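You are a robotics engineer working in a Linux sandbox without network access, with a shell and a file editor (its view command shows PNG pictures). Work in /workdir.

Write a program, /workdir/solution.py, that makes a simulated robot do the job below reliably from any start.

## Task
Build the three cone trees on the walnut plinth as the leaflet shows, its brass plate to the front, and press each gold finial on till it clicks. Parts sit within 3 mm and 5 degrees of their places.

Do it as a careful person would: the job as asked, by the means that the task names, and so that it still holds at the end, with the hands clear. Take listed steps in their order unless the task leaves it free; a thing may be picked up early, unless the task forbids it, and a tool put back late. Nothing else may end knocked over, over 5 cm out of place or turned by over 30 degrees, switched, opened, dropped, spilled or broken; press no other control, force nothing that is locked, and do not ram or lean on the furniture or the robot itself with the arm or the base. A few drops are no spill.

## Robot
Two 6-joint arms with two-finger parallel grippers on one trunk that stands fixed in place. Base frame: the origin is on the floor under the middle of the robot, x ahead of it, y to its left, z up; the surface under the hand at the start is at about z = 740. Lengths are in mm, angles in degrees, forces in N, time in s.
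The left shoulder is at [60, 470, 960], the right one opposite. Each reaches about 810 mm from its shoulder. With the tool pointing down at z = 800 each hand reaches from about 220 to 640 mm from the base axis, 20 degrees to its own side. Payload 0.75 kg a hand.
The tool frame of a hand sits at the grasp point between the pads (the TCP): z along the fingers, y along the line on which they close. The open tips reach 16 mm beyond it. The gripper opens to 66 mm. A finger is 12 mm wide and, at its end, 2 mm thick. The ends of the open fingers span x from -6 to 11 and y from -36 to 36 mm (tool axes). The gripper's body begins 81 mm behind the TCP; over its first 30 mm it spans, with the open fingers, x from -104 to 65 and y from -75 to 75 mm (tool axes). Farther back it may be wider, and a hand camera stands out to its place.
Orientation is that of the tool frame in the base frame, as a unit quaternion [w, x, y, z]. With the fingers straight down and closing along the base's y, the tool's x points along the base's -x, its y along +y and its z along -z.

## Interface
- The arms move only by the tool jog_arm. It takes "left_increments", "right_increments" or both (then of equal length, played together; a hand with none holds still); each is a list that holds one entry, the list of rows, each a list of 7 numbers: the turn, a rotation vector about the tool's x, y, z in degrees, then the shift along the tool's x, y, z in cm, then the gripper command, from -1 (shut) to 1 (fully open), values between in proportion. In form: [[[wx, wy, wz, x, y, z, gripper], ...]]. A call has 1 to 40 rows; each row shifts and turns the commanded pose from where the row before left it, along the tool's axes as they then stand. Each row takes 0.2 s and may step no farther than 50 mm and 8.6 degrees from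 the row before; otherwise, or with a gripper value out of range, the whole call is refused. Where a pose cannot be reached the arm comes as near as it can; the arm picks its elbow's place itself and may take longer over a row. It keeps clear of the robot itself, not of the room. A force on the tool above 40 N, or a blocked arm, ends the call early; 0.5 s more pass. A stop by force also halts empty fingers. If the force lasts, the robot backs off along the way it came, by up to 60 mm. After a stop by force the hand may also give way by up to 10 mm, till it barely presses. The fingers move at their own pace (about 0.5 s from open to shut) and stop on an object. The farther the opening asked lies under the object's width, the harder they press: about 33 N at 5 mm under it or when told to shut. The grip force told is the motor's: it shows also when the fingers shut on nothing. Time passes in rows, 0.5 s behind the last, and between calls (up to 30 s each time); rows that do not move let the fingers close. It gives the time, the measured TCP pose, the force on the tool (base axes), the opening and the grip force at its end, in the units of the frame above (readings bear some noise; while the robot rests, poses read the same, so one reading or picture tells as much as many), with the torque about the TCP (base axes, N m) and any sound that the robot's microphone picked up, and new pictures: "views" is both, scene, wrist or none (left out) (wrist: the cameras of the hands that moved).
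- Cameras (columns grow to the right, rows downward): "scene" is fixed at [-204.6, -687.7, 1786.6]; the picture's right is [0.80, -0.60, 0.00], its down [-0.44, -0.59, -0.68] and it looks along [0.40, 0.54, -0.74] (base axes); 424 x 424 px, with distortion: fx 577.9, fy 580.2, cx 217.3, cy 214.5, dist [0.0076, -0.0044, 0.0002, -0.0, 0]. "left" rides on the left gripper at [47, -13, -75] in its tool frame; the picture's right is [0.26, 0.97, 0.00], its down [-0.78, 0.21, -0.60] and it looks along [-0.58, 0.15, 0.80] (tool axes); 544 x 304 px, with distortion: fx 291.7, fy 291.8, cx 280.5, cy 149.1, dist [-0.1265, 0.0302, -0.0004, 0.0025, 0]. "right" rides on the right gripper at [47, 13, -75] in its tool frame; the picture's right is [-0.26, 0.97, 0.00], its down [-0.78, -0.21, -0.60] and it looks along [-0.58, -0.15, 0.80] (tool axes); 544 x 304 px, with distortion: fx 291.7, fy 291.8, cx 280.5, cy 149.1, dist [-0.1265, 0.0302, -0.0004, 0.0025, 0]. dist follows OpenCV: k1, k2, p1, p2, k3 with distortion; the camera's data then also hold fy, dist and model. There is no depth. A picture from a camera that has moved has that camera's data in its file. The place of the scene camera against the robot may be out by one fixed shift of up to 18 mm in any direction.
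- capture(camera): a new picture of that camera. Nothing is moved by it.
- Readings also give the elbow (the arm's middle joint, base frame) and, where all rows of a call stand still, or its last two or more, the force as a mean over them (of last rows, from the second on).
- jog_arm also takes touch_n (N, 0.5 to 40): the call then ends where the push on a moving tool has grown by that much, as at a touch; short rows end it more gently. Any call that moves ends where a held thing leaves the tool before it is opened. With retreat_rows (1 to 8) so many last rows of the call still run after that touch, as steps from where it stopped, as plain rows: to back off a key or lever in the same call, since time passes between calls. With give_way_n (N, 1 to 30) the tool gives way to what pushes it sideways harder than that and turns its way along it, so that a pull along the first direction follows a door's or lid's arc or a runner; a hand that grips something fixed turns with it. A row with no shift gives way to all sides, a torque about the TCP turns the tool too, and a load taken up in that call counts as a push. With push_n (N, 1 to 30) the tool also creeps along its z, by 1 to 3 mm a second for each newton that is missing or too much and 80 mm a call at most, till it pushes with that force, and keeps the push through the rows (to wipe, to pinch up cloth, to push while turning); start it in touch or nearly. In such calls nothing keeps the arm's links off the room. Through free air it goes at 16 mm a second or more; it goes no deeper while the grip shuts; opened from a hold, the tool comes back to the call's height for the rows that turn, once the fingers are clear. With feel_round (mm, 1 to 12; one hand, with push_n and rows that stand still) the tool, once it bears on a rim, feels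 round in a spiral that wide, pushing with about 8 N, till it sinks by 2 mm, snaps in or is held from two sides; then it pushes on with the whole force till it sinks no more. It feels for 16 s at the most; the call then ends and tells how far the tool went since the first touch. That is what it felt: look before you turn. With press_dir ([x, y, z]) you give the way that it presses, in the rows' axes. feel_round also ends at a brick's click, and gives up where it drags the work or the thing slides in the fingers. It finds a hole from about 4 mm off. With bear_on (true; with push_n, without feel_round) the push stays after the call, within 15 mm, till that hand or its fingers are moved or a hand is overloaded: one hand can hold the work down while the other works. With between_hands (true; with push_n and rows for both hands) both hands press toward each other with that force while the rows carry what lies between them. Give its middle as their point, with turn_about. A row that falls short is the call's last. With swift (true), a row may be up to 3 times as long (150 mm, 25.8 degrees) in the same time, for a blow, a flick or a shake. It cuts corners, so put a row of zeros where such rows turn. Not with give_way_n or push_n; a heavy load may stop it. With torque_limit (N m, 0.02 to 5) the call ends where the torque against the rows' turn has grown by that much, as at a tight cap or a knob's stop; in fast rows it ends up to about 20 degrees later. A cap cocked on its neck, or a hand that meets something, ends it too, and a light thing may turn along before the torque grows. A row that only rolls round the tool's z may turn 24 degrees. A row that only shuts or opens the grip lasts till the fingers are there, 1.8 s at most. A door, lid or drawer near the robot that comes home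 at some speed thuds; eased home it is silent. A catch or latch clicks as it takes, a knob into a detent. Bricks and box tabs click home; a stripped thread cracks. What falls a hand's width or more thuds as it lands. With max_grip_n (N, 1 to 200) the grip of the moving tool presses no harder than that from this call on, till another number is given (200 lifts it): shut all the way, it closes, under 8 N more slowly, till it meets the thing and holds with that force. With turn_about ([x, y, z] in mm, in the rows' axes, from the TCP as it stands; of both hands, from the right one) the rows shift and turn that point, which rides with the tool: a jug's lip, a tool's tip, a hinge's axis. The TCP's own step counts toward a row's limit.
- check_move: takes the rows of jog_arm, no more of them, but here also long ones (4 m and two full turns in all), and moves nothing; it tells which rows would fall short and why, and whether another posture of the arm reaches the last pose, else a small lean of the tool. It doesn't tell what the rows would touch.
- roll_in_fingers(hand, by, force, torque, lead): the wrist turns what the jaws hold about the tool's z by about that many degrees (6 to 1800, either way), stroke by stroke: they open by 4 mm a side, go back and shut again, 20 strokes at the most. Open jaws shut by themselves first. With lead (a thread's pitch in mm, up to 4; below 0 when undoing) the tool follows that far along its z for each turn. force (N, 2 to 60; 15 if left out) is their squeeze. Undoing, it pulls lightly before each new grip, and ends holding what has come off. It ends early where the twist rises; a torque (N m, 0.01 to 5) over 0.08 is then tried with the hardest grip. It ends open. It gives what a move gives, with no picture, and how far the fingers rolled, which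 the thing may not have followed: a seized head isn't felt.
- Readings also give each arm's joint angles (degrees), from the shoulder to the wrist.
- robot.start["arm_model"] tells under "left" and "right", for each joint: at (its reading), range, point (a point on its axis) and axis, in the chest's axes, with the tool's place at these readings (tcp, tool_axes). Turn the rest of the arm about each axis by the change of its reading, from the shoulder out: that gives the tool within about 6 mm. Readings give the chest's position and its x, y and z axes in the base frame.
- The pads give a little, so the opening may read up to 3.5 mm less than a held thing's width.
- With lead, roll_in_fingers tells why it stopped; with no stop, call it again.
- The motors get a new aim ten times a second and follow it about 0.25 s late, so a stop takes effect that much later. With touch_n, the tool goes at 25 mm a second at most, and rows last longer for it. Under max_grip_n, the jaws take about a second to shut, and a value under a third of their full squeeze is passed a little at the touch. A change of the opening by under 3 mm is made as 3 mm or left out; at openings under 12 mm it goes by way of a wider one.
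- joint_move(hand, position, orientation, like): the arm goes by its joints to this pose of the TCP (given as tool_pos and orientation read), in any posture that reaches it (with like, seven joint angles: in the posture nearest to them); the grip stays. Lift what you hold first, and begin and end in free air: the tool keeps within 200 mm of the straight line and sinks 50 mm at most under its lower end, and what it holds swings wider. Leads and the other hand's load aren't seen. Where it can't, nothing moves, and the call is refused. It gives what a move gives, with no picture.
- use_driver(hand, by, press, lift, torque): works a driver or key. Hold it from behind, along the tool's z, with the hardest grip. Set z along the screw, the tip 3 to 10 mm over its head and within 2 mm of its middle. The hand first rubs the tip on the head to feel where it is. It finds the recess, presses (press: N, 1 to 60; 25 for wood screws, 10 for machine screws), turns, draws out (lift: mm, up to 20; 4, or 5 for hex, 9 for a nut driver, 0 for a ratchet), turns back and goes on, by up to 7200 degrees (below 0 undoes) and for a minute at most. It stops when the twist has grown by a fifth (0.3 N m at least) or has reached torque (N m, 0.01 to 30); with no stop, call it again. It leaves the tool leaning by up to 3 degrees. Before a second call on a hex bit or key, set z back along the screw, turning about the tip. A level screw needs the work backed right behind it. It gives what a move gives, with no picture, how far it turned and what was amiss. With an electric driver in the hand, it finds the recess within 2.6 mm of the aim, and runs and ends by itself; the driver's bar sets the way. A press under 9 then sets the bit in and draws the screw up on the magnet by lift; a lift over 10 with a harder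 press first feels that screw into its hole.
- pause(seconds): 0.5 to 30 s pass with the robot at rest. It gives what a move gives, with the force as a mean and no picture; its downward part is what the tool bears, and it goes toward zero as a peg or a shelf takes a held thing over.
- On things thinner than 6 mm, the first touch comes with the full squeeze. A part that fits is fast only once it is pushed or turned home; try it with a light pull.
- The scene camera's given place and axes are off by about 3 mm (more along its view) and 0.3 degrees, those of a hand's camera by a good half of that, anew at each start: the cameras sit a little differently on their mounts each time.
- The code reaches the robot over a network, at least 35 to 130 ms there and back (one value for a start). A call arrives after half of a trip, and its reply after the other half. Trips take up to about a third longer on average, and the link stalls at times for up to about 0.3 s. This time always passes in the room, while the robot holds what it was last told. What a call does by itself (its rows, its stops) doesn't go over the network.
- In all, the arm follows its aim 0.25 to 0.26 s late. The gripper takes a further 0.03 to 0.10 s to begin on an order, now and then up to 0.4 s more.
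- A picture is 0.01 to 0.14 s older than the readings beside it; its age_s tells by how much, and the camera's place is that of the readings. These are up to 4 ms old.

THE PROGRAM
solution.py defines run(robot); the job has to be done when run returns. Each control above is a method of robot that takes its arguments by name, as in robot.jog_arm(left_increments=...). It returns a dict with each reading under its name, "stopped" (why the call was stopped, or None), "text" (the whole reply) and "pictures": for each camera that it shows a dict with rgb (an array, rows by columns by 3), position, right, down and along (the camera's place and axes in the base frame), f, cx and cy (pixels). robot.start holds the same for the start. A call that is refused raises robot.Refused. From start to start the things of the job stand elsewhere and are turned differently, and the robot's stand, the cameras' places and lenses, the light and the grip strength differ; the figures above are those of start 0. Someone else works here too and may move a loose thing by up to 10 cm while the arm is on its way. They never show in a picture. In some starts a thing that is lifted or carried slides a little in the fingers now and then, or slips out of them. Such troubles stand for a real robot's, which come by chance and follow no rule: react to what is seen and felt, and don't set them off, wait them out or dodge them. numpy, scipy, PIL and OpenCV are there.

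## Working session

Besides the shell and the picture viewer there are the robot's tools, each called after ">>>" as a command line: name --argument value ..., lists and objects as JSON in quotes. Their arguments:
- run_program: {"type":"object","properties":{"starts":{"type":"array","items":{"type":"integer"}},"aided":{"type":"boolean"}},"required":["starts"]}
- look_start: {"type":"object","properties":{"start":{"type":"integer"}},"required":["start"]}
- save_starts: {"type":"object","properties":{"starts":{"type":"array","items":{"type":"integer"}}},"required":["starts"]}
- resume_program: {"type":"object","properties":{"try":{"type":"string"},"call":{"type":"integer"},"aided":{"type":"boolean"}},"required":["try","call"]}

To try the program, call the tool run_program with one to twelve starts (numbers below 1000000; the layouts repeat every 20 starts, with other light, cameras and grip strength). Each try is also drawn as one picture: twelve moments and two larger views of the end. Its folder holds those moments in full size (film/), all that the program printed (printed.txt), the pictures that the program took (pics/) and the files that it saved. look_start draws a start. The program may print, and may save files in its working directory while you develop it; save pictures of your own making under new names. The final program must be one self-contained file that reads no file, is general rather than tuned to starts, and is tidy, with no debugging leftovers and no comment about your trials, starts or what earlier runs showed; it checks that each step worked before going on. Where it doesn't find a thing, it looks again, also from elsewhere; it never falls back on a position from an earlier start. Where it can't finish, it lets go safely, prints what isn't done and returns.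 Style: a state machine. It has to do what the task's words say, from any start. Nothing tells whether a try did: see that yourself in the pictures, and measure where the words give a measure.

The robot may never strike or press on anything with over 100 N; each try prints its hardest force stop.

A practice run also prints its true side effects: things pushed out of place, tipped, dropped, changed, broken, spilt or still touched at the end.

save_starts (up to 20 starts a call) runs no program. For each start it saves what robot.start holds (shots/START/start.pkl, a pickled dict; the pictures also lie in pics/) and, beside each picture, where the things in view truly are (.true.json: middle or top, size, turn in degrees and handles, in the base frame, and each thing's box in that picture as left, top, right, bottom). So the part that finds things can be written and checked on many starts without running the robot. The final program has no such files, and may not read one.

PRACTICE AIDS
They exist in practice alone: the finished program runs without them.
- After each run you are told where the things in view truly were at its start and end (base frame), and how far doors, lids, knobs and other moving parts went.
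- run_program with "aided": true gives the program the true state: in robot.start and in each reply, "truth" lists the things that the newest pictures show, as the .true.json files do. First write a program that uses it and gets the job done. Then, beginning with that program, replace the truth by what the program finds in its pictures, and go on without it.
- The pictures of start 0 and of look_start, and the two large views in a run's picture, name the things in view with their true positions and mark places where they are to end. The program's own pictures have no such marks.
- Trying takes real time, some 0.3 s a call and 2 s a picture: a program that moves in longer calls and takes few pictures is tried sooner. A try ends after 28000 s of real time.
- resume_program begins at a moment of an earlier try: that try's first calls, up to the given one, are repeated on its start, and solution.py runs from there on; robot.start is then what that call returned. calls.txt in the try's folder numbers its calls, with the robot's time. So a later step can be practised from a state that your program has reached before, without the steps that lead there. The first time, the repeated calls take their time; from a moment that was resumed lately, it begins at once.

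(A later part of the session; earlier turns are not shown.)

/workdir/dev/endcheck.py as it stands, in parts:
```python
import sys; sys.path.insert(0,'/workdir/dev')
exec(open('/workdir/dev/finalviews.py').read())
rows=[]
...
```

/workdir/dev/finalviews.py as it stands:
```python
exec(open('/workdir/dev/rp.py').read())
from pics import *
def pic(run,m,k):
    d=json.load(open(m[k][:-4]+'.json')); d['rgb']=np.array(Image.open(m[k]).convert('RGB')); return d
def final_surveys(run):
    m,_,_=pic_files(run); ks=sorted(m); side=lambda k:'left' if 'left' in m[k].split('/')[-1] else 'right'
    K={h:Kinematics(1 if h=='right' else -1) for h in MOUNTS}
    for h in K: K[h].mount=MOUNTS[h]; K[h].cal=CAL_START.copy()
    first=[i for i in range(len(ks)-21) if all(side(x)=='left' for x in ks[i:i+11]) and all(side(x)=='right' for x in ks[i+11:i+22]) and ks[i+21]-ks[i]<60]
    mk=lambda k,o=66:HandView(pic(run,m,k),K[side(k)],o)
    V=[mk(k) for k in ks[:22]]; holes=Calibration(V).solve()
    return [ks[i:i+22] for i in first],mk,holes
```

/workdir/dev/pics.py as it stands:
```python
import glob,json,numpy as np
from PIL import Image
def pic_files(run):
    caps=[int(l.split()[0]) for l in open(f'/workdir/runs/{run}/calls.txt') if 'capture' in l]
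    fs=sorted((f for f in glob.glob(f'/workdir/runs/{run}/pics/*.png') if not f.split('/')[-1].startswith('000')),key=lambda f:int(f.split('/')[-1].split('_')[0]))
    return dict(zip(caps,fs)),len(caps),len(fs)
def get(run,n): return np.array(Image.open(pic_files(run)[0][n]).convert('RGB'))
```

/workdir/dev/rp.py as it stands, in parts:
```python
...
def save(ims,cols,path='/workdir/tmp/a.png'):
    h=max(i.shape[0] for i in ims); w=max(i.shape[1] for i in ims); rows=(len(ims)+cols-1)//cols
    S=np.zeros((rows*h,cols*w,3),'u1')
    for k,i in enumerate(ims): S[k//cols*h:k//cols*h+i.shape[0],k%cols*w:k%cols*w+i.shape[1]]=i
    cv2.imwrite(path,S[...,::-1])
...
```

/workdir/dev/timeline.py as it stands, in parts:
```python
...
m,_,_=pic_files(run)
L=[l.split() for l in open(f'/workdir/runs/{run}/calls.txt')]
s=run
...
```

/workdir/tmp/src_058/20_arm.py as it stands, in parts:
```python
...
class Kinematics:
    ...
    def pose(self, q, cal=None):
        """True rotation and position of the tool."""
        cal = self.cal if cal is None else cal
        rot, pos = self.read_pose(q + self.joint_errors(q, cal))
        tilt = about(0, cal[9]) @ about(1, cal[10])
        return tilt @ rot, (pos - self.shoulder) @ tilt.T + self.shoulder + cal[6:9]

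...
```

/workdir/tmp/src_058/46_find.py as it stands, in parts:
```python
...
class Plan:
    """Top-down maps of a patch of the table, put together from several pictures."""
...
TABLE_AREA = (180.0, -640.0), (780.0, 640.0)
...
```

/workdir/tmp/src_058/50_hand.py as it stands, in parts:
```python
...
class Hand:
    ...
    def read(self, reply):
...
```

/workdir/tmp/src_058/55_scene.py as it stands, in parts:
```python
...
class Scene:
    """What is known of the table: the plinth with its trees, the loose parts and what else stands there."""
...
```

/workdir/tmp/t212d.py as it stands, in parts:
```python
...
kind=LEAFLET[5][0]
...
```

>>> run_program --starts '[770001,770022,770045,770067,770092,770113,770136,770159,770163,770184,770206,770229]'

```text
start 770001: the program ran to its end; ended at 1386 s after 1023 calls; force stops 0; side effects: none; picture: runs/058_start770001/film.png
truly, at the start (base frame, mm): medium rod middle [540.0, -180.0, 832.0], turned -90.0 degrees; wooden spool middle [300.0, 63.0, 763.0], turned 36.0 degrees; medium disc middle [290.0, 135.0, 756.0], turned -90.0 degrees; striped tree cone middle [396.0, -339.0, 796.0], turned 51.0 degrees; daisy collar middle [522.0, 321.0, 756.0], turned -114.0 degrees; long rod middle [540.0, -40.0, 842.0], turned -90.0 degrees; wooden spool middle [497.0, -162.0, 763.0], turned 142.0 degrees; large disc middle [547.0, 199.0, 756.0], turned 17.0 degrees; paisley tree cone middle [525.0, -365.0, 806.0], turned -20.0 degrees; daisy collar middle [351.0, 335.0, 756.0], turned 63.0 degrees; short rod middle [540.0, -110.0, 822.0], turned -90.0 degrees; wooden spool middle [314.0, -187.0, 763.0], turned 26.0 degrees; small disc middle [410.0, 175.0, 756.0], turned 44.0 degrees;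 brocade tree cone middle [290.0, -365.0, 786.0], turned 50.0 degrees; daisy collar middle [540.0, 107.0, 756.0], turned -8.0 degrees; gold finial middle [483.0, -479.0, 757.0], turned 51.0 degrees
truly, at the end (base frame, mm): wooden spool middle [403.0, -215.0, 791.0], turned 123.0 degrees; daisy collar middle [403.0, -215.0, 843.0], turned 44.0 degrees; wooden spool middle [404.0, -110.0, 791.0], turned 48.0 degrees; small disc middle [403.0, -215.0, 818.0], turned -16.0 degrees; brocade tree cone middle [403.0, -215.0, 851.0], turned 79.0 degrees; gold finial middle [404.0, -215.0, 908.0], turned -7.0 degrees

start 770022: the program ran to its end; ended at 1307 s after 978 calls; force stops 0; side effects: none; picture: runs/058_start770022/film.png
truly, at the start (base frame, mm): medium rod middle [540.0, -130.0, 832.0], turned -90.0 degrees; wooden spool middle [295.0, 52.0, 763.0], turned 178.0 degrees; medium disc middle [290.0, 185.0, 756.0], turned -90.0 degrees; striped tree cone middle [405.0, -315.0, 796.0], turned -90.0 degrees; daisy collar middle [511.0, 363.0, 756.0], turned -4.0 degrees; long rod middle [540.0, 10.0, 842.0], turned -90.0 degrees; wooden spool middle [302.0, -169.0, 763.0], turned -150.0 degrees; large disc middle [538.0, 167.0, 756.0], turned -123.0 degrees; paisley tree cone middle [525.0, -315.0, 806.0], turned -20.0 degrees; daisy collar middle [417.0, 343.0, 756.0], turned 151.0 degrees; short rod middle [540.0, -60.0, 822.0], turned -90.0 degrees; wooden spool middle [312.0, -35.0, 763.0], turned 20.0 degrees; small disc middle [571.0, 276.0, 756.0], turned -112.0 degrees; brocade tree cone middle [290.0, -315.0, 786.0], turned 50.0 degrees; daisy collar middle [330.0, 322.0, 756.0], turned 78.0 degrees; gold finial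 middle [476.0, -415.0, 757.0], turned 108.0 degrees
truly, at the end (base frame, mm): wooden spool middle [406.0, -165.0, 791.0], turned -172.0 degrees; medium disc middle [405.0, 44.0, 818.0], turned -133.0 degrees; striped tree cone middle [404.0, 44.0, 861.0], turned -138.0 degrees; large disc middle [405.0, -60.0, 818.0], turned -146.0 degrees; paisley tree cone middle [405.0, -61.0, 871.0], turned -2.0 degrees; daisy collar middle [404.0, 44.0, 863.0], turned 108.0 degrees; wooden spool middle [405.0, 44.0, 791.0], turned 32.0 degrees; small disc middle [406.0, -165.0, 818.0], turned -146.0 degrees; brocade tree cone middle [406.0, -165.0, 851.0], turned 14.0 degrees; daisy collar middle [406.0, -165.0, 843.0], turned -27.0 degrees; gold finial middle [406.0, -60.0, 948.0], turned -125.0 degrees; gold finial middle [406.0, -165.0, 908.0], turned -99.0 degrees

start 770045: the program ran to its end; ended at 1330 s after 983 calls; force stops 0; side effects: none; picture: runs/058_start770045/film.png
truly, at the start (base frame, mm): medium rod middle [490.0, -30.0, 832.0], turned -90.0 degrees; wooden spool middle [462.0, -107.0, 763.0], turned -128.0 degrees; medium disc middle [240.0, 285.0, 756.0], turned -90.0 degrees; striped tree cone middle [355.0, -215.0, 796.0], turned -90.0 degrees; daisy collar middle [523.0, 427.0, 756.0], turned -9.0 degrees; wooden spool middle [468.0, 190.0, 763.0], turned -71.0 degrees; large disc middle [480.0, 309.0, 756.0], turned 29.0 degrees; paisley tree cone middle [485.0, -243.0, 806.0], turned -136.0 degrees; daisy collar middle [372.0, 473.0, 756.0], turned -124.0 degrees; short rod middle [490.0, 40.0, 822.0], turned -90.0 degrees; wooden spool middle [248.0, -41.0, 763.0], turned 17.0 degrees; small disc middle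 [371.0, 324.0, 756.0], turned -120.0 degrees; brocade tree cone middle [268.0, -223.0, 786.0], turned -124.0 degrees; daisy collar middle [265.0, 412.0, 756.0], turned -102.0 degrees; gold finial middle [445.0, -330.0, 761.0], turned -90.0 degrees; gold finial middle [338.0, -336.0, 757.0], turned 6.0 degrees
truly, at the end (base frame, mm): medium disc middle [356.0, 146.0, 818.0], turned 39.0 degrees; striped tree cone middle [356.0, 145.0, 861.0], turned -155.0 degrees; daisy collar middle [357.0, 40.0, 882.0], turned -102.0 degrees; wooden spool middle [355.0, -65.0, 791.0], turned -167.0 degrees; large disc middle [356.0, 40.0, 818.0], turned -62.0 degrees; paisley tree cone middle [357.0, 40.0, 871.0], turned -136.0 degrees; daisy collar middle [356.0, 145.0, 863.0], turned 169.0 degrees; wooden spool middle [355.0, 145.0, 791.0], turned 144.0 degrees; small disc middle [355.0, -66.0, 818.0], turned 144.0 degrees; brocade tree cone middle [355.0, -66.0, 851.0], turned -163.0 degrees; daisy collar middle [355.0, -66.0, 843.0], turned 110.0 degrees; gold finial middle [356.0, 40.0, 948.0], turned -86.0 degrees; gold finial middle [356.0, 146.0, 928.0], turned 155.0 degrees; gold finial middle [355.0, -65.0, 908.0], turned -144.0 degrees

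start 770067: the program ran to its end; ended at 1171 s after 911 calls; force stops 0; side effects: none; picture: runs/058_start770067/film.png
truly, at the start (base frame, mm): medium rod middle [490.0, 20.0, 832.0], turned -90.0 degrees; wooden spool middle [557.0, 168.0, 760.0], turned -27.0 degrees; medium disc middle [270.0, 322.0, 756.0], turned 79.0 degrees; striped tree cone middle [355.0, -165.0, 796.0], turned -90.0 degrees; daisy collar middle [378.0, 545.0, 755.0], turned -165.0 degrees; long rod middle [490.0, 160.0, 842.0], turned -90.0 degrees; wooden spool middle [554.0, 96.0, 761.0], turned -54.0 degrees; large disc middle [502.0, 327.0, 756.0], turned -106.0 degrees; paisley tree cone middle [475.0, -165.0, 806.0], turned -20.0 degrees; daisy collar middle [494.0, 434.0, 756.0], turned 91.0 degrees; short rod middle [490.0, 90.0, 822.0], turned -90.0 degrees; wooden spool middle [437.0, 59.0, 763.0], turned 1.0 degrees; small disc middle [377.0, 365.0, 756.0], turned -161.0 degrees; brocade tree cone middle [265.0, -161.0, 786.0], turned 126.0 degrees; daisy collar middle [255.0, 460.0, 756.0], turned -90.0 degrees; gold finial middle [432.0, -293.0, 757.0], turned 51.0 degrees
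truly, at the end (base frame, mm): wooden spool middle [356.0, 193.0, 791.0], turned 10.0 degrees; medium disc middle [356.0, 193.0, 818.0], turned -55.0 degrees; striped tree cone middle [355.0, 193.0, 861.0], turned -42.0 degrees; daisy collar middle [355.0, -16.0, 843.0], turned 10.0 degrees; brocade tree cone middle [355.0, -16.0, 851.0], turned 119.0 degrees; daisy collar middle [355.0, 193.0, 863.0], turned 142.0 degrees; gold finial middle [355.0, -17.0, 908.0], turned -18.0 degrees; gold finial middle [355.0, 88.0, 948.0], turned 179.0 degrees

start 770092: the program ran to its end; ended at 1269 s after 954 calls; force stops 0; side effects: none; picture: runs/058_start770092/film.png
truly, at the start (base frame, mm): medium rod middle [490.0, -80.0, 832.0], turned -90.0 degrees; wooden spool middle [230.0, 90.0, 763.0], turned -90.0 degrees; medium disc middle [270.0, 209.0, 756.0], turned 106.0 degrees; striped tree cone middle [355.0, -265.0, 796.0], turned -90.0 degrees; daisy collar middle [472.0, 365.0, 756.0], turned -176.0 degrees; long rod middle [490.0, 60.0, 842.0], turned -90.0 degrees; wooden spool middle [446.0, -37.0, 763.0], turned 155.0 degrees; large disc middle [508.0, 269.0, 756.0], turned -21.0 degrees; paisley tree cone middle [475.0, -265.0, 806.0], turned -20.0 degrees; daisy collar middle [368.0, 428.0, 756.0], turned -28.0 degrees; short rod middle [490.0, -10.0, 822.0], turned -90.0 degrees; wooden spool middle [274.0, -41.0, 763.0], turned 87.0 degrees; small disc middle [378.0, 206.0, 756.0], turned -101.0 degrees; brocade tree cone middle [240.0, -265.0, 786.0], turned 50.0 degrees; daisy collar middle [267.0, 398.0, 756.0], turned -171.0 degrees; gold finial middle [432.0, -371.0, 757.0], turned -52.0 degrees
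truly, at the end (base frame, mm): wooden spool middle [355.0, 94.0, 791.0], turned 173.0 degrees; medium disc middle [355.0, 94.0, 818.0], turned -129.0 degrees; striped tree cone middle [354.0, 94.0, 861.0], turned 25.0 degrees; daisy collar middle [356.0, -10.0, 883.0], turned 92.0 degrees; wooden spool middle [355.0, -10.0, 791.0], turned -146.0 degrees; large disc middle [355.0, -11.0, 818.0], turned -99.0 degrees; paisley tree cone middle [356.0, -10.0, 871.0], turned -14.0 degrees; daisy collar middle [354.0, 94.0, 863.0], turned -149.0 degrees; wooden spool middle [356.0, -116.0, 791.0], turned -161.0 degrees; small disc middle [356.0, -115.0, 818.0], turned -11.0 degrees; brocade tree cone middle [356.0, -116.0, 851.0], turned 116.0 degrees; daisy collar middle [356.0, -116.0, 843.0], turned 41.0 degrees; gold finial middle [355.0, 95.0, 928.0], turned 120.0 degrees; gold finial middle [356.0, -115.0, 908.0], turned 12.0 degrees; gold finial middle [355.0, -11.0, 948.0], turned 61.0 degrees

start 770113: the program ran to its end; ended at 1261 s after 886 calls; force stops 0; side effects: none; picture: runs/058_start770113/film.png
truly, at the start (base frame, mm): medium rod middle [490.0, -30.0, 832.0], turned -90.0 degrees; wooden spool middle [329.0, 248.0, 763.0], turned 86.0 degrees; medium disc middle [240.0, 285.0, 756.0], turned -90.0 degrees; striped tree cone middle [363.0, -228.0, 796.0], turned -40.0 degrees; daisy collar middle [518.0, 409.0, 756.0], turned 69.0 degrees; long rod middle [490.0, 110.0, 842.0], turned -90.0 degrees; wooden spool middle [439.0, 109.0, 763.0], turned -22.0 degrees; large disc middle [470.0, 285.0, 756.0], turned -90.0 degrees; paisley tree cone middle [475.0, -215.0, 806.0], turned -20.0 degrees; daisy collar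 middle [419.0, 442.0, 756.0], turned -15.0 degrees; short rod middle [490.0, 40.0, 822.0], turned -90.0 degrees; wooden spool middle [265.0, 74.0, 763.0], turned -100.0 degrees; small disc middle [334.0, 339.0, 756.0], turned -159.0 degrees; brocade tree cone middle [240.0, -215.0, 786.0], turned 50.0 degrees; daisy collar middle [316.0, 486.0, 756.0], turned 129.0 degrees; gold finial middle [432.0, -340.0, 757.0], turned 30.0 degrees
truly, at the end (base frame, mm): medium disc middle [355.0, 143.0, 818.0], turned 36.0 degrees; striped tree cone middle [356.0, 143.0, 861.0], turned 103.0 degrees; daisy collar middle [355.0, -67.0, 843.0], turned -27.0 degrees; wooden spool middle [355.0, 144.0, 791.0], turned 161.0 degrees; large disc middle [355.0, 39.0, 818.0], turned -173.0 degrees; paisley tree cone middle [355.0, 38.0, 871.0], turned -15.0 degrees; daisy collar middle [356.0, 143.0, 863.0], turned -95.0 degrees; wooden spool middle [356.0, -66.0, 791.0], turned -70.0 degrees; small disc middle [355.0, -67.0, 818.0], turned 94.0 degrees; brocade tree cone middle [355.0, -67.0, 851.0], turned 98.0 degrees; daisy collar middle [355.0, 38.0, 883.0], turned -26.0 degrees; gold finial middle [355.0, 144.0, 928.0], turned 157.0 degrees; gold finial middle [356.0, -66.0, 908.0], turned 13.0 degrees; gold finial middle [355.0, 39.0, 948.0], turned 63.0 degrees

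start 770136: the program ran to its end; ended at 1213 s after 942 calls; force stops 0; side effects: none; picture: runs/058_start770136/film.png
truly, at the start (base frame, mm): medium rod middle [490.0, -30.0, 832.0], turned -90.0 degrees; wooden spool middle [251.0, 212.0, 763.0], turned -29.0 degrees; medium disc middle [240.0, 285.0, 756.0], turned -90.0 degrees; striped tree cone middle [367.0, -199.0, 796.0], turned 44.0 degrees; long rod middle [490.0, 110.0, 842.0], turned -90.0 degrees; large disc middle [472.0, 330.0, 756.0], turned 98.0 degrees; paisley tree cone middle [475.0, -215.0, 806.0], turned -20.0 degrees; daisy collar middle [378.0, 373.0, 756.0], turned -47.0 degrees; short rod middle [490.0, 40.0, 822.0], turned -90.0 degrees; wooden spool middle [230.0, 0.0, 763.0], turned -90.0 degrees; small disc middle [340.0, 275.0, 756.0], turned 29.0 degrees; brocade tree cone middle [277.0, -216.0, 786.0], turned 2.0 degrees; daisy collar middle [339.0, 477.0, 756.0], turned 13.0 degrees; gold finial middle [440.0, -347.0, 757.0], turned -104.0 degrees; gold finial middle [355.0, -330.0, 761.0], turned -90.0 degrees; gold finial middle [265.0, -330.0, 761.0], turned -90.0 degrees
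truly, at the end (base frame, mm): medium disc middle [354.0, 145.0, 818.0], turned -36.0 degrees; striped tree cone middle [355.0, 145.0, 861.0], turned -17.0 degrees; large disc middle [355.0, 39.0, 818.0], turned 179.0 degrees; paisley tree cone middle [354.0, 41.0, 871.0], turned -26.0 degrees; daisy collar middle [355.0, 145.0, 863.0], turned -70.0 degrees; wooden spool middle [354.0, 145.0, 791.0], turned -90.0 degrees; daisy collar middle [354.0, 41.0, 883.0], turned 0.0 degrees; gold finial middle [355.0, 145.0, 928.0], turned 111.0 degrees; gold finial middle [356.0, -66.0, 908.0], turned -119.0 degrees; gold finial middle [355.0, 40.0, 948.0], turned -145.0 degrees

start 770159: the program ran to its end; ended at 1391 s after 1034 calls; force stops 0; side effects: none; picture: runs/058_start770159/film.png
truly, at the start (base frame, mm): medium rod middle [540.0, -130.0, 832.0], turned -90.0 degrees; wooden spool middle [537.0, 109.0, 763.0], turned -38.0 degrees; medium disc middle [290.0, 185.0, 756.0], turned -90.0 degrees; striped tree cone middle [405.0, -315.0, 796.0], turned -90.0 degrees; daisy collar middle [545.0, 331.0, 756.0], turned -127.0 degrees; long rod middle [540.0, 10.0, 842.0], turned -90.0 degrees; wooden spool middle [280.0, -30.0, 763.0], turned -90.0 degrees; large disc middle [540.0, 195.0, 756.0], turned -72.0 degrees; paisley tree cone middle [525.0, -315.0, 806.0], turned -20.0 degrees; daisy collar middle [422.0, 355.0, 756.0], turned 135.0 degrees; short rod middle [540.0, -60.0, 822.0], turned -90.0 degrees; wooden spool middle [313.0, -140.0, 763.0], turned -33.0 degrees; small disc middle [393.0, 253.0, 756.0], turned -45.0 degrees; brocade tree cone middle [290.0, -315.0, 786.0], turned 50.0 degrees; daisy collar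 middle [313.0, 370.0, 756.0], turned 155.0 degrees; gold finial middle [481.0, -417.0, 757.0], turned -177.0 degrees
truly, at the end (base frame, mm): medium disc middle [404.0, 43.0, 818.0], turned -146.0 degrees; striped tree cone middle [405.0, 44.0, 861.0], turned -132.0 degrees; daisy collar middle [405.0, 44.0, 863.0], turned 113.0 degrees; wooden spool middle [405.0, -166.0, 791.0], turned -105.0 degrees; large disc middle [404.0, -61.0, 818.0], turned -138.0 degrees; paisley tree cone middle [404.0, -62.0, 871.0], turned 4.0 degrees; daisy collar middle [405.0, -166.0, 843.0], turned 53.0 degrees; small disc middle [405.0, -166.0, 818.0], turned -130.0 degrees; brocade tree cone middle [405.0, -166.0, 851.0], turned 13.0 degrees; daisy collar middle [404.0, -62.0, 883.0], turned 11.0 degrees; gold finial middle [404.0, 44.0, 928.0], turned 161.0 degrees; gold finial middle [405.0, -165.0, 908.0], turned -97.0 degrees; gold finial middle [404.0, -61.0, 948.0], turned 161.0 degrees
trouble: the fingers missed the large disc

start 770163: the program ran to its end; ended at 1513 s after 1092 calls; force stops 0; side effects: none; picture: runs/058_start770163/film.png
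truly, at the start (base frame, mm): medium rod middle [590.0, -80.0, 832.0], turned -90.0 degrees; wooden spool middle [598.0, 172.0, 763.0], turned 2.0 degrees; medium disc middle [340.0, 235.0, 756.0], turned -90.0 degrees; striped tree cone middle [455.0, -265.0, 796.0], turned -90.0 degrees; daisy collar middle [555.0, 360.0, 756.0], turned -90.0 degrees; long rod middle [590.0, 60.0, 842.0], turned -90.0 degrees; wooden spool middle [373.0, 168.0, 763.0], turned 89.0 degrees; large disc middle [606.0, 250.0, 756.0], turned 75.0 degrees; paisley tree cone middle [578.0, -285.0, 806.0], turned 120.0 degrees; daisy collar middle [466.0, 390.0, 756.0], turned -45.0 degrees; short rod middle [590.0, -10.0, 822.0], turned -90.0 degrees; wooden spool middle [504.0, 193.0, 763.0], turned 157.0 degrees; small disc middle [473.0, 267.0, 756.0], turned -73.0 degrees; brocade tree cone middle [364.0, -281.0, 786.0], turned -2.0 degrees; daisy collar middle [369.0, 333.0, 756.0], turned -2.0 degrees; gold finial middle [545.0, -380.0, 761.0], turned -90.0 degrees
truly, at the end (base frame, mm): medium disc middle [455.0, 96.0, 818.0], turned -154.0 degrees; striped tree cone middle [455.0, 95.0, 861.0], turned 11.0 degrees; daisy collar middle [456.0, -8.0, 883.0], turned -160.0 degrees; wooden spool middle [456.0, -114.0, 791.0], turned 25.0 degrees; large disc middle [456.0, -9.0, 818.0], turned 36.0 degrees; paisley tree cone middle [456.0, -8.0, 871.0], turned 174.0 degrees; daisy collar middle [458.0, -113.0, 843.0], turned -169.0 degrees; small disc middle [457.0, -113.0, 818.0], turned -159.0 degrees; brocade tree cone middle [458.0, -113.0, 851.0], turned 51.0 degrees; daisy collar middle [455.0, 95.0, 863.0], turned -80.0 degrees; gold finial middle [456.0, -9.0,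 948.0], turned -43.0 degrees; gold finial middle [455.0, 96.0, 928.0], turned 174.0 degrees; gold finial middle [458.0, -114.0, 908.0], turned 1.0 degrees
trouble: the finial was not seen where it had been

start 770184: the program ran to its end; ended at 1282 s after 946 calls; force stops 0; side effects: none; picture: runs/058_start770184/film.png
truly, at the start (base frame, mm): medium rod middle [540.0, -30.0, 832.0], turned -90.0 degrees; wooden spool middle [298.0, 120.0, 763.0], turned -2.0 degrees; medium disc middle [290.0, 285.0, 756.0], turned -90.0 degrees; striped tree cone middle [405.0, -215.0, 796.0], turned -90.0 degrees; daisy collar middle [513.0, 451.0, 756.0], turned 31.0 degrees; long rod middle [540.0, 110.0, 842.0], turned -90.0 degrees; wooden spool middle [280.0, 70.0, 763.0], turned -90.0 degrees; large disc middle [567.0, 291.0, 756.0], turned 47.0 degrees; paisley tree cone middle [543.0, -242.0, 806.0], turned 84.0 degrees; daisy collar middle [422.0, 427.0, 756.0], turned 89.0 degrees; short rod middle [540.0, 40.0, 822.0], turned -90.0 degrees; wooden spool middle [301.0, -122.0, 763.0], turned -45.0 degrees; small disc middle [406.0, 326.0, 756.0], turned -5.0 degrees; brocade tree cone middle [290.0, -215.0, 786.0], turned 50.0 degrees; daisy collar middle [305.0, 410.0, 756.0], turned -90.0 degrees; gold finial middle [495.0, -330.0, 761.0], turned -90.0 degrees
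truly, at the end (base frame, mm): wooden spool middle [405.0, -66.0, 791.0], turned -8.0 degrees; medium disc middle [405.0, 143.0, 818.0], turned 6.0 degrees; striped tree cone middle [405.0, 144.0, 861.0], turned 149.0 degrees; daisy collar middle [406.0, 40.0, 883.0], turned 32.0 degrees; large disc middle [406.0, 39.0, 818.0], turned 121.0 degrees; paisley tree cone middle [406.0, 40.0, 871.0], turned 92.0 degrees; daisy collar middle [405.0, 144.0, 863.0], turned 131.0 degrees; wooden spool middle [405.0, 143.0, 791.0], turned -85.0 degrees; small disc middle [405.0, -66.0, 818.0], turned 18.0 degrees; brocade tree cone middle [405.0, -65.0, 851.0], turned 14.0 degrees; daisy collar middle [405.0, -65.0, 843.0], turned -42.0 degrees; gold finial middle [405.0, 39.0, 948.0], turned -90.0 degrees; gold finial middle [404.0, 143.0, 928.0], turned 141.0 degrees; gold finial middle [405.0, -66.0, 908.0], turned -125.0 degrees

start 770206: the program ran to its end; ended at 1416 s after 1026 calls; force stops 0; side effects: none; picture: runs/058_start770206/film.png
truly, at the start (base frame, mm): medium rod middle [540.0, -80.0, 832.0], turned -90.0 degrees; wooden spool middle [280.0, 90.0, 763.0], turned -90.0 degrees; medium disc middle [290.0, 235.0, 756.0], turned -90.0 degrees; striped tree cone middle [405.0, -265.0, 796.0], turned -90.0 degrees; daisy collar middle [473.0, 381.0, 756.0], turned 92.0 degrees; long rod middle [540.0, 60.0, 842.0], turned -90.0 degrees; wooden spool middle [523.0, -137.0, 763.0], turned -9.0 degrees; large disc middle [555.0, 226.0, 756.0], turned -167.0 degrees; paisley tree cone middle [525.0, -265.0, 806.0], turned -20.0 degrees; daisy collar middle [393.0, 419.0, 756.0], turned 45.0 degrees; short rod middle [540.0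, -10.0, 822.0], turned -90.0 degrees; wooden spool middle [505.0, -56.0, 763.0], turned 89.0 degrees; small disc middle [443.0, 215.0, 756.0], turned -99.0 degrees; brocade tree cone middle [290.0, -265.0, 786.0], turned 50.0 degrees; daisy collar middle [305.0, 360.0, 756.0], turned -90.0 degrees; gold finial middle [495.0, -380.0, 761.0], turned -90.0 degrees
truly, at the end (base frame, mm): wooden spool middle [406.0, -117.0, 791.0], turned -85.0 degrees; medium disc middle [402.0, 93.0, 818.0], turned -143.0 degrees; striped tree cone middle [401.0, 93.0, 861.0], turned -138.0 degrees; daisy collar middle [403.0, -11.0, 883.0], turned 9.0 degrees; wooden spool middle [402.0, 93.0, 791.0], turned -44.0 degrees; large disc middle [404.0, -12.0, 818.0], turned 158.0 degrees; paisley tree cone middle [403.0, -11.0, 871.0], turned -18.0 degrees; daisy collar middle [401.0, 93.0, 863.0], turned -22.0 degrees; small disc middle [405.0, -117.0, 818.0], turned 14.0 degrees; brocade tree cone middle [405.0, -117.0, 851.0], turned 7.0 degrees; daisy collar middle [405.0, -117.0, 843.0], turned 157.0 degrees; gold finial middle [404.0, -12.0, 948.0], turned -89.0 degrees; gold finial middle [402.0, 93.0, 928.0], turned 150.0 degrees; gold finial middle [405.0, -116.0, 908.0], turned -126.0 degrees
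trouble: the fingers missed the medium disc

start 770229: the program ran to its end; ended at 1321 s after 987 calls; force stops 0; side effects: none; picture: runs/058_start770229/film.png
truly, at the start (base frame, mm): medium rod middle [540.0, 20.0, 832.0], turned -90.0 degrees; medium disc middle [290.0, 335.0, 756.0], turned -90.0 degrees; striped tree cone middle [385.0, -176.0, 796.0], turned -1.0 degrees; daisy collar middle [554.0, 523.0, 756.0], turned -172.0 degrees; long rod middle [540.0, 160.0, 842.0], turned -90.0 degrees; wooden spool middle [544.0, 247.0, 763.0], turned 28.0 degrees; large disc middle [512.0, 408.0, 756.0], turned 12.0 degrees; paisley tree cone middle [525.0, -165.0, 806.0], turned -20.0 degrees; daisy collar middle [374.0, 436.0, 756.0], turned -179.0 degrees; short rod middle [540.0, 90.0, 822.0], turned -90.0 degrees; wooden spool middle [301.0, -76.0, 763.0], turned 168.0 degrees; small disc middle [399.0, 349.0, 756.0], turned -157.0 degrees; brocade tree cone middle [290.0, -165.0, 786.0], turned 50.0 degrees; daisy collar middle [451.0, 527.0, 756.0], turned 172.0 degrees; gold finial middle [495.0, -280.0, 761.0], turned -90.0 degrees; gold finial middle [405.0, -280.0, 761.0], turned -90.0 degrees
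truly, at the end (base frame, mm): wooden spool middle [406.0, -15.0, 791.0], turned 71.0 degrees; medium disc middle [405.0, 195.0, 818.0], turned -30.0 degrees; striped tree cone middle [405.0, 194.0, 861.0], turned -67.0 degrees; daisy collar middle [407.0, -14.0, 843.0], turned 164.0 degrees; large disc middle [405.0, 90.0, 818.0], turned 99.0 degrees; paisley tree cone middle [406.0, 90.0, 871.0], turned 100.0 degrees; daisy collar middle [405.0, 194.0, 863.0], turned -144.0 degrees; wooden spool middle [405.0, 195.0, 791.0], turned 152.0 degrees; small disc middle [406.0, -15.0, 818.0], turned -121.0 degrees; brocade tree cone middle [407.0, -14.0, 851.0], turned 56.0 degrees; daisy collar middle [406.0, 90.0, 883.0], turned -144.0 degrees; gold finial middle [405.0, 90.0, 948.0], turned 27.0 degrees; gold finial middle [406.0, -15.0, 908.0], turned -24.0 degrees; gold finial middle [405.0, 195.0, 928.0], turned 75.0 degrees
trouble: the fingers missed the medium disc
```

```bash
cd /workdir; python3 dev/endcheck.py tmp/x.png 058_start770001 058_start770022 058_start770067 058_start770136 058_start770163 058_start770206
```

```text
058_start770001 plinth moved [-1.2  0.6] yaw 0.5 -> 0.5
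  tree 0 cone [-1.   0.6] s0.42 collar [-1.1  0.6] s0.80 collar dz 1.6 | finial [-0.2  0.3  0.9] tilt 0.2 s0.61
  tree 1 cone [-1.6  0.7] s0.45 collar [-1.4  0.5] s0.77 collar dz 0.7 | finial [-0.3  0.4  0.7] tilt 1.3 s0.51
  tree 2 cone [-1.4  0.9] s0.39 collar [-1.  1.] s0.72 collar dz 1.2 | finial [-0.2  0.6  0.6] tilt 1.5 s0.62
058_start770022 plinth moved [ 0.5 -0.3] yaw -0.1 -> 0.1
  tree 0 cone [0.5 0.9] s0.42 collar [0.4 0.9] s0.80 collar dz 1.9 | finial [0.1 0.  0.3] tilt 0.2 s0.70
  tree 1 cone [-0.6 -1.3] s0.45 collar [-0.3 -0.9] s0.76 collar dz 0.9 | finial [0.3 0.3 0.6] tilt 1.2 s0.57
  tree 2 cone [-0.8 -1.1] s0.33 collar [-0.4 -0.8] s0.72 collar dz 0.6 | finial [ 0.3 -0.1  0.6] tilt 0.4 s0.54
058_start770067 plinth moved [ 0.3 -1.6] yaw 0.0 -> -0.0
  tree 0 cone [-0.1  0.4] s0.48 collar [-0.2  0.3] s0.83 collar dz 0.9 | finial [-0.6  0.1  0.4] tilt 1.5 s0.66
  tree 1 cone [-1.  0.] s0.47 collar [-1.2  0.1] s0.72 collar dz 0.5 | finial [-0.7  0.1  0.5] tilt 1.8 s0.64
  tree 2 cone [-0.9 -1.7] s0.33 collar [-0.8 -1.3] s0.68 collar dz 1.5 | finial [-0.5  0.1  0.6] tilt 3.8 s0.67
058_start770136 plinth moved [ 0.6 -0.2] yaw 0.3 -> 0.4
  tree 0 cone [-0.5  0. ] s0.42 collar [-0.8 -0.1] s0.82 collar dz 0.9 | finial [-0.1  0.   0.2] tilt 2.5 s0.62
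  tree 1 cone [-1.3  1.2] s0.51 collar [-1.2  1. ] s0.73 collar dz 0.9 | finial [-0.3 -0.1  0.5] tilt 1.2 s0.63
  tree 2 cone [0.1 0.5] s0.33 collar [0.  0.5] s0.71 collar dz 0.9 | finial [-0.5 -0.1  0.8] tilt 0.7 s0.62
058_start770163 plinth moved [0.9 1.3] yaw 0.0 -> 0.2
  tree 0 cone [1.8 0.6] s0.45 collar [1.8 0.5] s0.84 collar dz 1.4 | finial [1.5 0.2 0.4] tilt 0.4 s0.63
  tree 1 cone [0.5 1.1] s0.52 collar [0.3 1. ] s0.80 collar dz 1.7 | finial [-0.3 -0.1  0.7] tilt 0.2 s0.68
  tree 2 cone [-1.  -1.5] s0.37 collar [-0.8 -1.4] s0.72 collar dz 1.2 | finial [-0.2 -0.3  0.4] tilt 0.9 s0.60
058_start770206 plinth moved [-1.4 -1.2] yaw 0.4 -> 1.3
  tree 0 cone [0.6 0.2] s0.46 collar [0.4 0.2] s0.84 collar dz 1.3 | finial [-0.2  0.3  0.2] tilt 0.5 s0.53
  tree 1 cone [-0.9  1.1] s0.52 collar [-1.  1.] s0.76 collar dz 0.7 | finial [-0.4  0.1  0.2] tilt 0.4 s0.69
  tree 2 cone [-0.7 -1.1] s0.41 collar [-0.7 -0.9] s0.70 collar dz 0.2 | finial [-0.3 -0.2  0.1] tilt 0.7 s0.66
```

View /workdir/tmp/x.png

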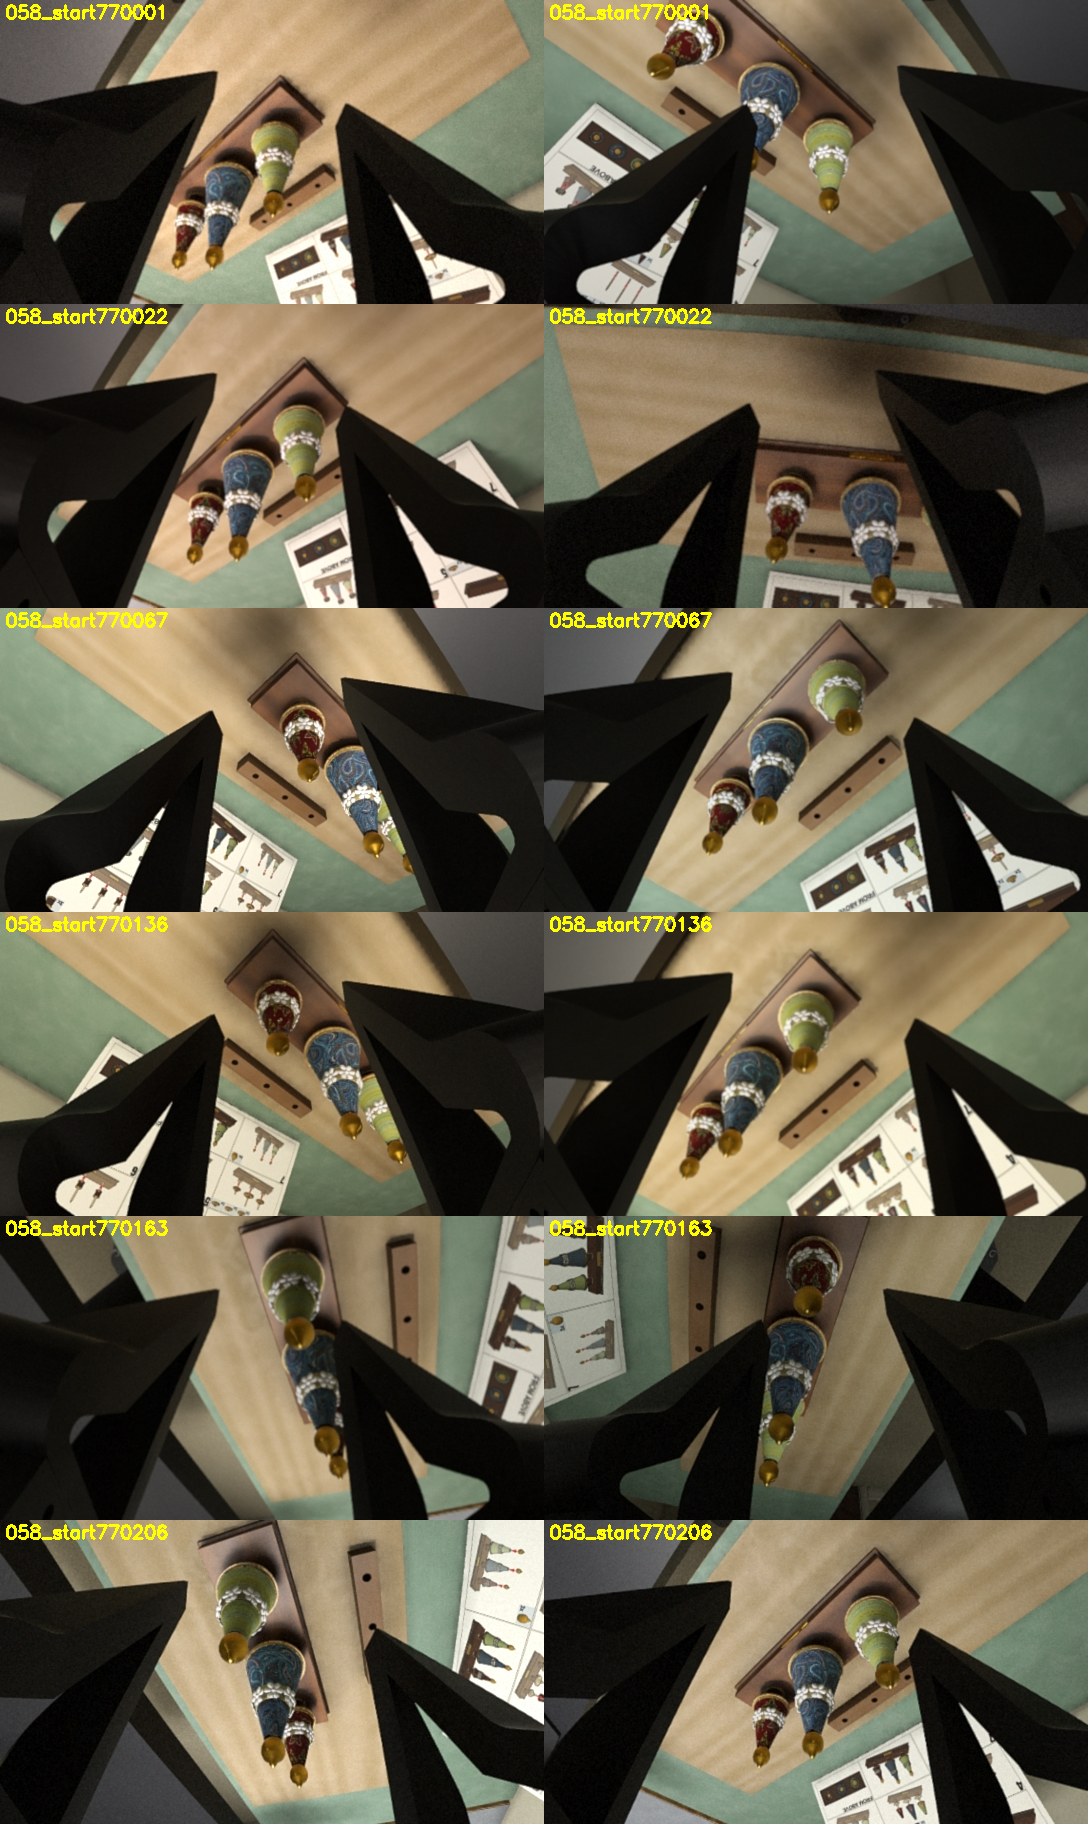

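```bash
cd /workdir && cat > tmp/t.py <<'E'
import sys; sys.path.insert(0,'/workdir/dev')
exec(open('/workdir/dev/finalviews.py').read())
ims=[]
for run in ('058_start770159','058_start770206','058_start770229','056_start640195','056_start640151'):
    surveys,mk,holes=final_surveys(run)
    m=pic_files(run)[0]; ks=sorted(m)
    print(run,[s[0] for s in surveys])
    scs=[]
    for s in surveys[:2]:
        sc=Scene(holes,Plan([mk(k) for k in s],*TABLE_AREA)); print('   ',[(p.kind.name,p.pose.foot.round()) for p in sc.loose if p.kind.role=='disc'])
    i=ks.index(surveys[1][0]); j=ks.index(surveys[1][-1])
    for k in (ks[i-1],ks[j+3],ks[j+4]):
        ims.append(cv2.putText(get(run,k),'%s %d'%(run[-6:],k),(5,18),0,.6,(255,255,0),2))
    print('   ',[l.split()[0]+':'+l.split()[1] for l in open(f'runs/{run}/calls.txt') if ks[i-1]<=int(l.split()[0])<=ks[i]])
save(ims,3)
E
python3 tmp/t.py
```

```text
058_start770159 [4, 345, 578, 990]
    [('small disc', array([390., 258., 746.])), ('large disc', array([538., 202., 746.])), ('medium disc', array([288., 189., 746.]))]
    [('large disc', array([498., 278., 746.])), ('medium disc', array([288., 189., 746.]))]
    ['333:448.8', '334:450.2', '335:451.2', '336:452.1', '337:452.8', '338:454.6', '339:455.8', '340:457.1', '341:458.9', '342:460.7', '343:464.7', '344:466.5', '345:466.6']
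058_start770206 [4, 448, 594, 982]
    [('small disc', array([448., 220., 746.])), ('large disc', array([560., 232., 746.])), ('medium disc', array([295., 239., 746.]))]
    [('medium disc', array([293., 186., 746.])), ('small disc', array([448., 220., 747.]))]
    ['436:576.4', '437:577.9', '438:578.9', '439:579.7', '440:580.6', '441:582.4', '442:583.6', '443:585.0', '444:587.1', '445:588.9', '446:592.1', '447:594.0', '448:594.1']
058_start770229 [4, 434, 527, 943]
    [('small disc', array([399., 350., 747.])), ('large disc', array([511., 410., 746.])), ('medium disc', array([290., 336., 746.]))]
    [('small disc', array([267., 246., 746.]))]
    ['422:528.6', '423:530.0', '424:530.9', '425:531.7', '426:532.4', '427:534.4', '428:535.5', '429:537.3', '430:539.1', '431:540.9', '432:546.1', '433:547.8', '434:547.9']
056_start640195 [4, 434, 528, 995]
    [('small disc', array([409., 317., 746.])), ('large disc', array([519., 260., 746.])), ('medium disc', array([285., 287., 747.]))]
    [('medium disc', array([357., 300., 747.]))]
    ['422:541.7', '423:543.1', '424:544.1', '425:544.8', '426:545.6', '427:547.4', '428:548.5', '429:549.9', '430:551.7', '431:553.4', '432:556.7', '433:558.5', '434:558.5']
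056_start640151 [4, 364, 587, 1009]
    [('small disc', array([356., 378., 746.])), ('large disc', array([474., 334., 746.])), ('medium disc', array([244., 334., 746.]))]
    [('large disc', array([475., 334., 746.])), ('medium disc', array([244., 334., 746.])), ('small disc', array([351., 299., 747.]))]
    ['352:449.0', '353:450.4', '354:451.4', '355:452.1', '356:452.9', '357:454.6', '358:455.8', '359:457.1', '360:458.9', '361:460.7', '362:463.6', '363:465.4', '364:465.5']
```

View /workdir/tmp/a.png

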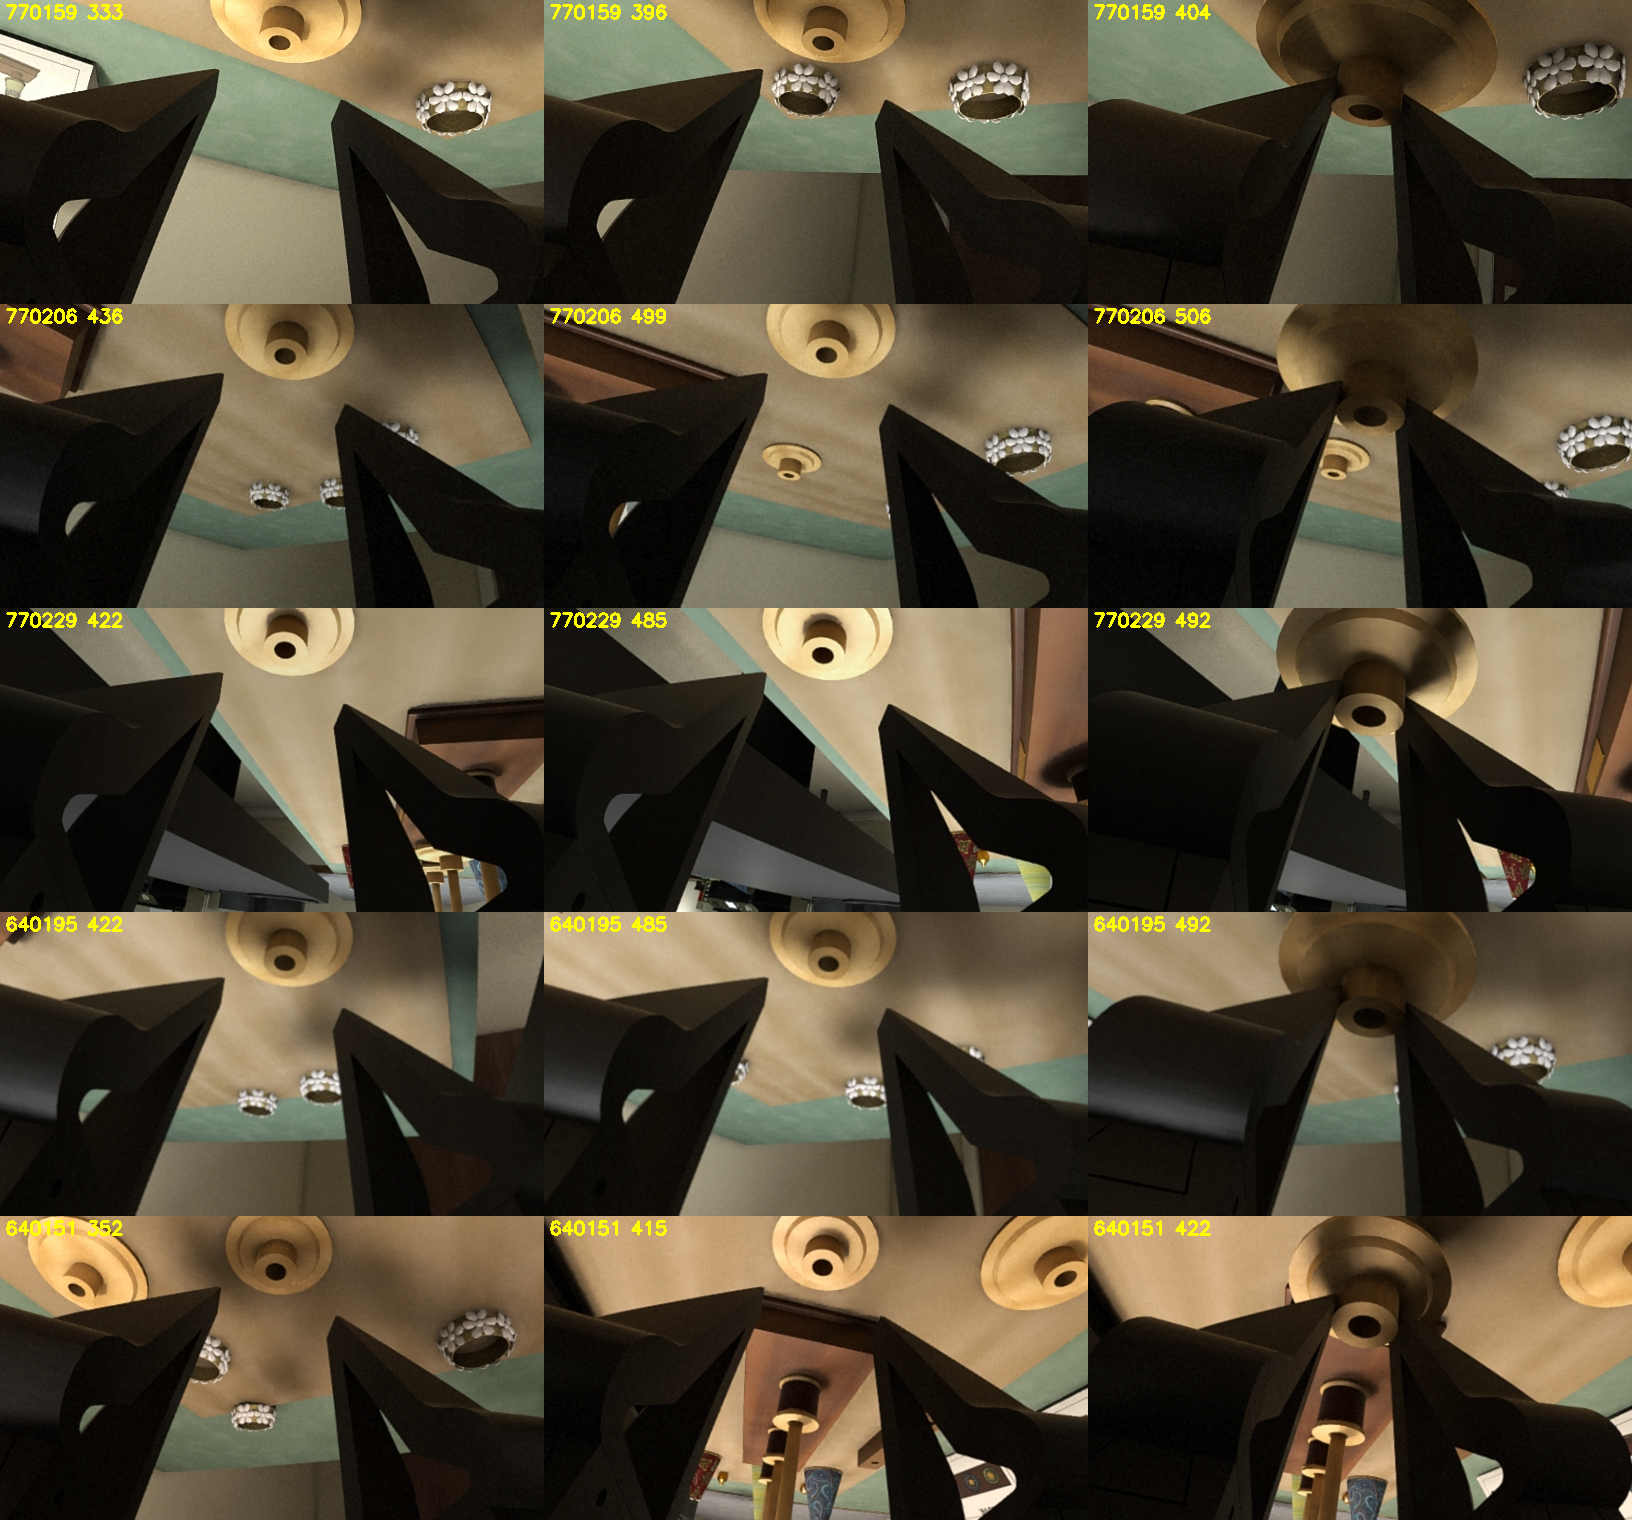

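```bash
cd /workdir && cmp solution.py tmp/solution_058.py
```

```text
(no output)
```

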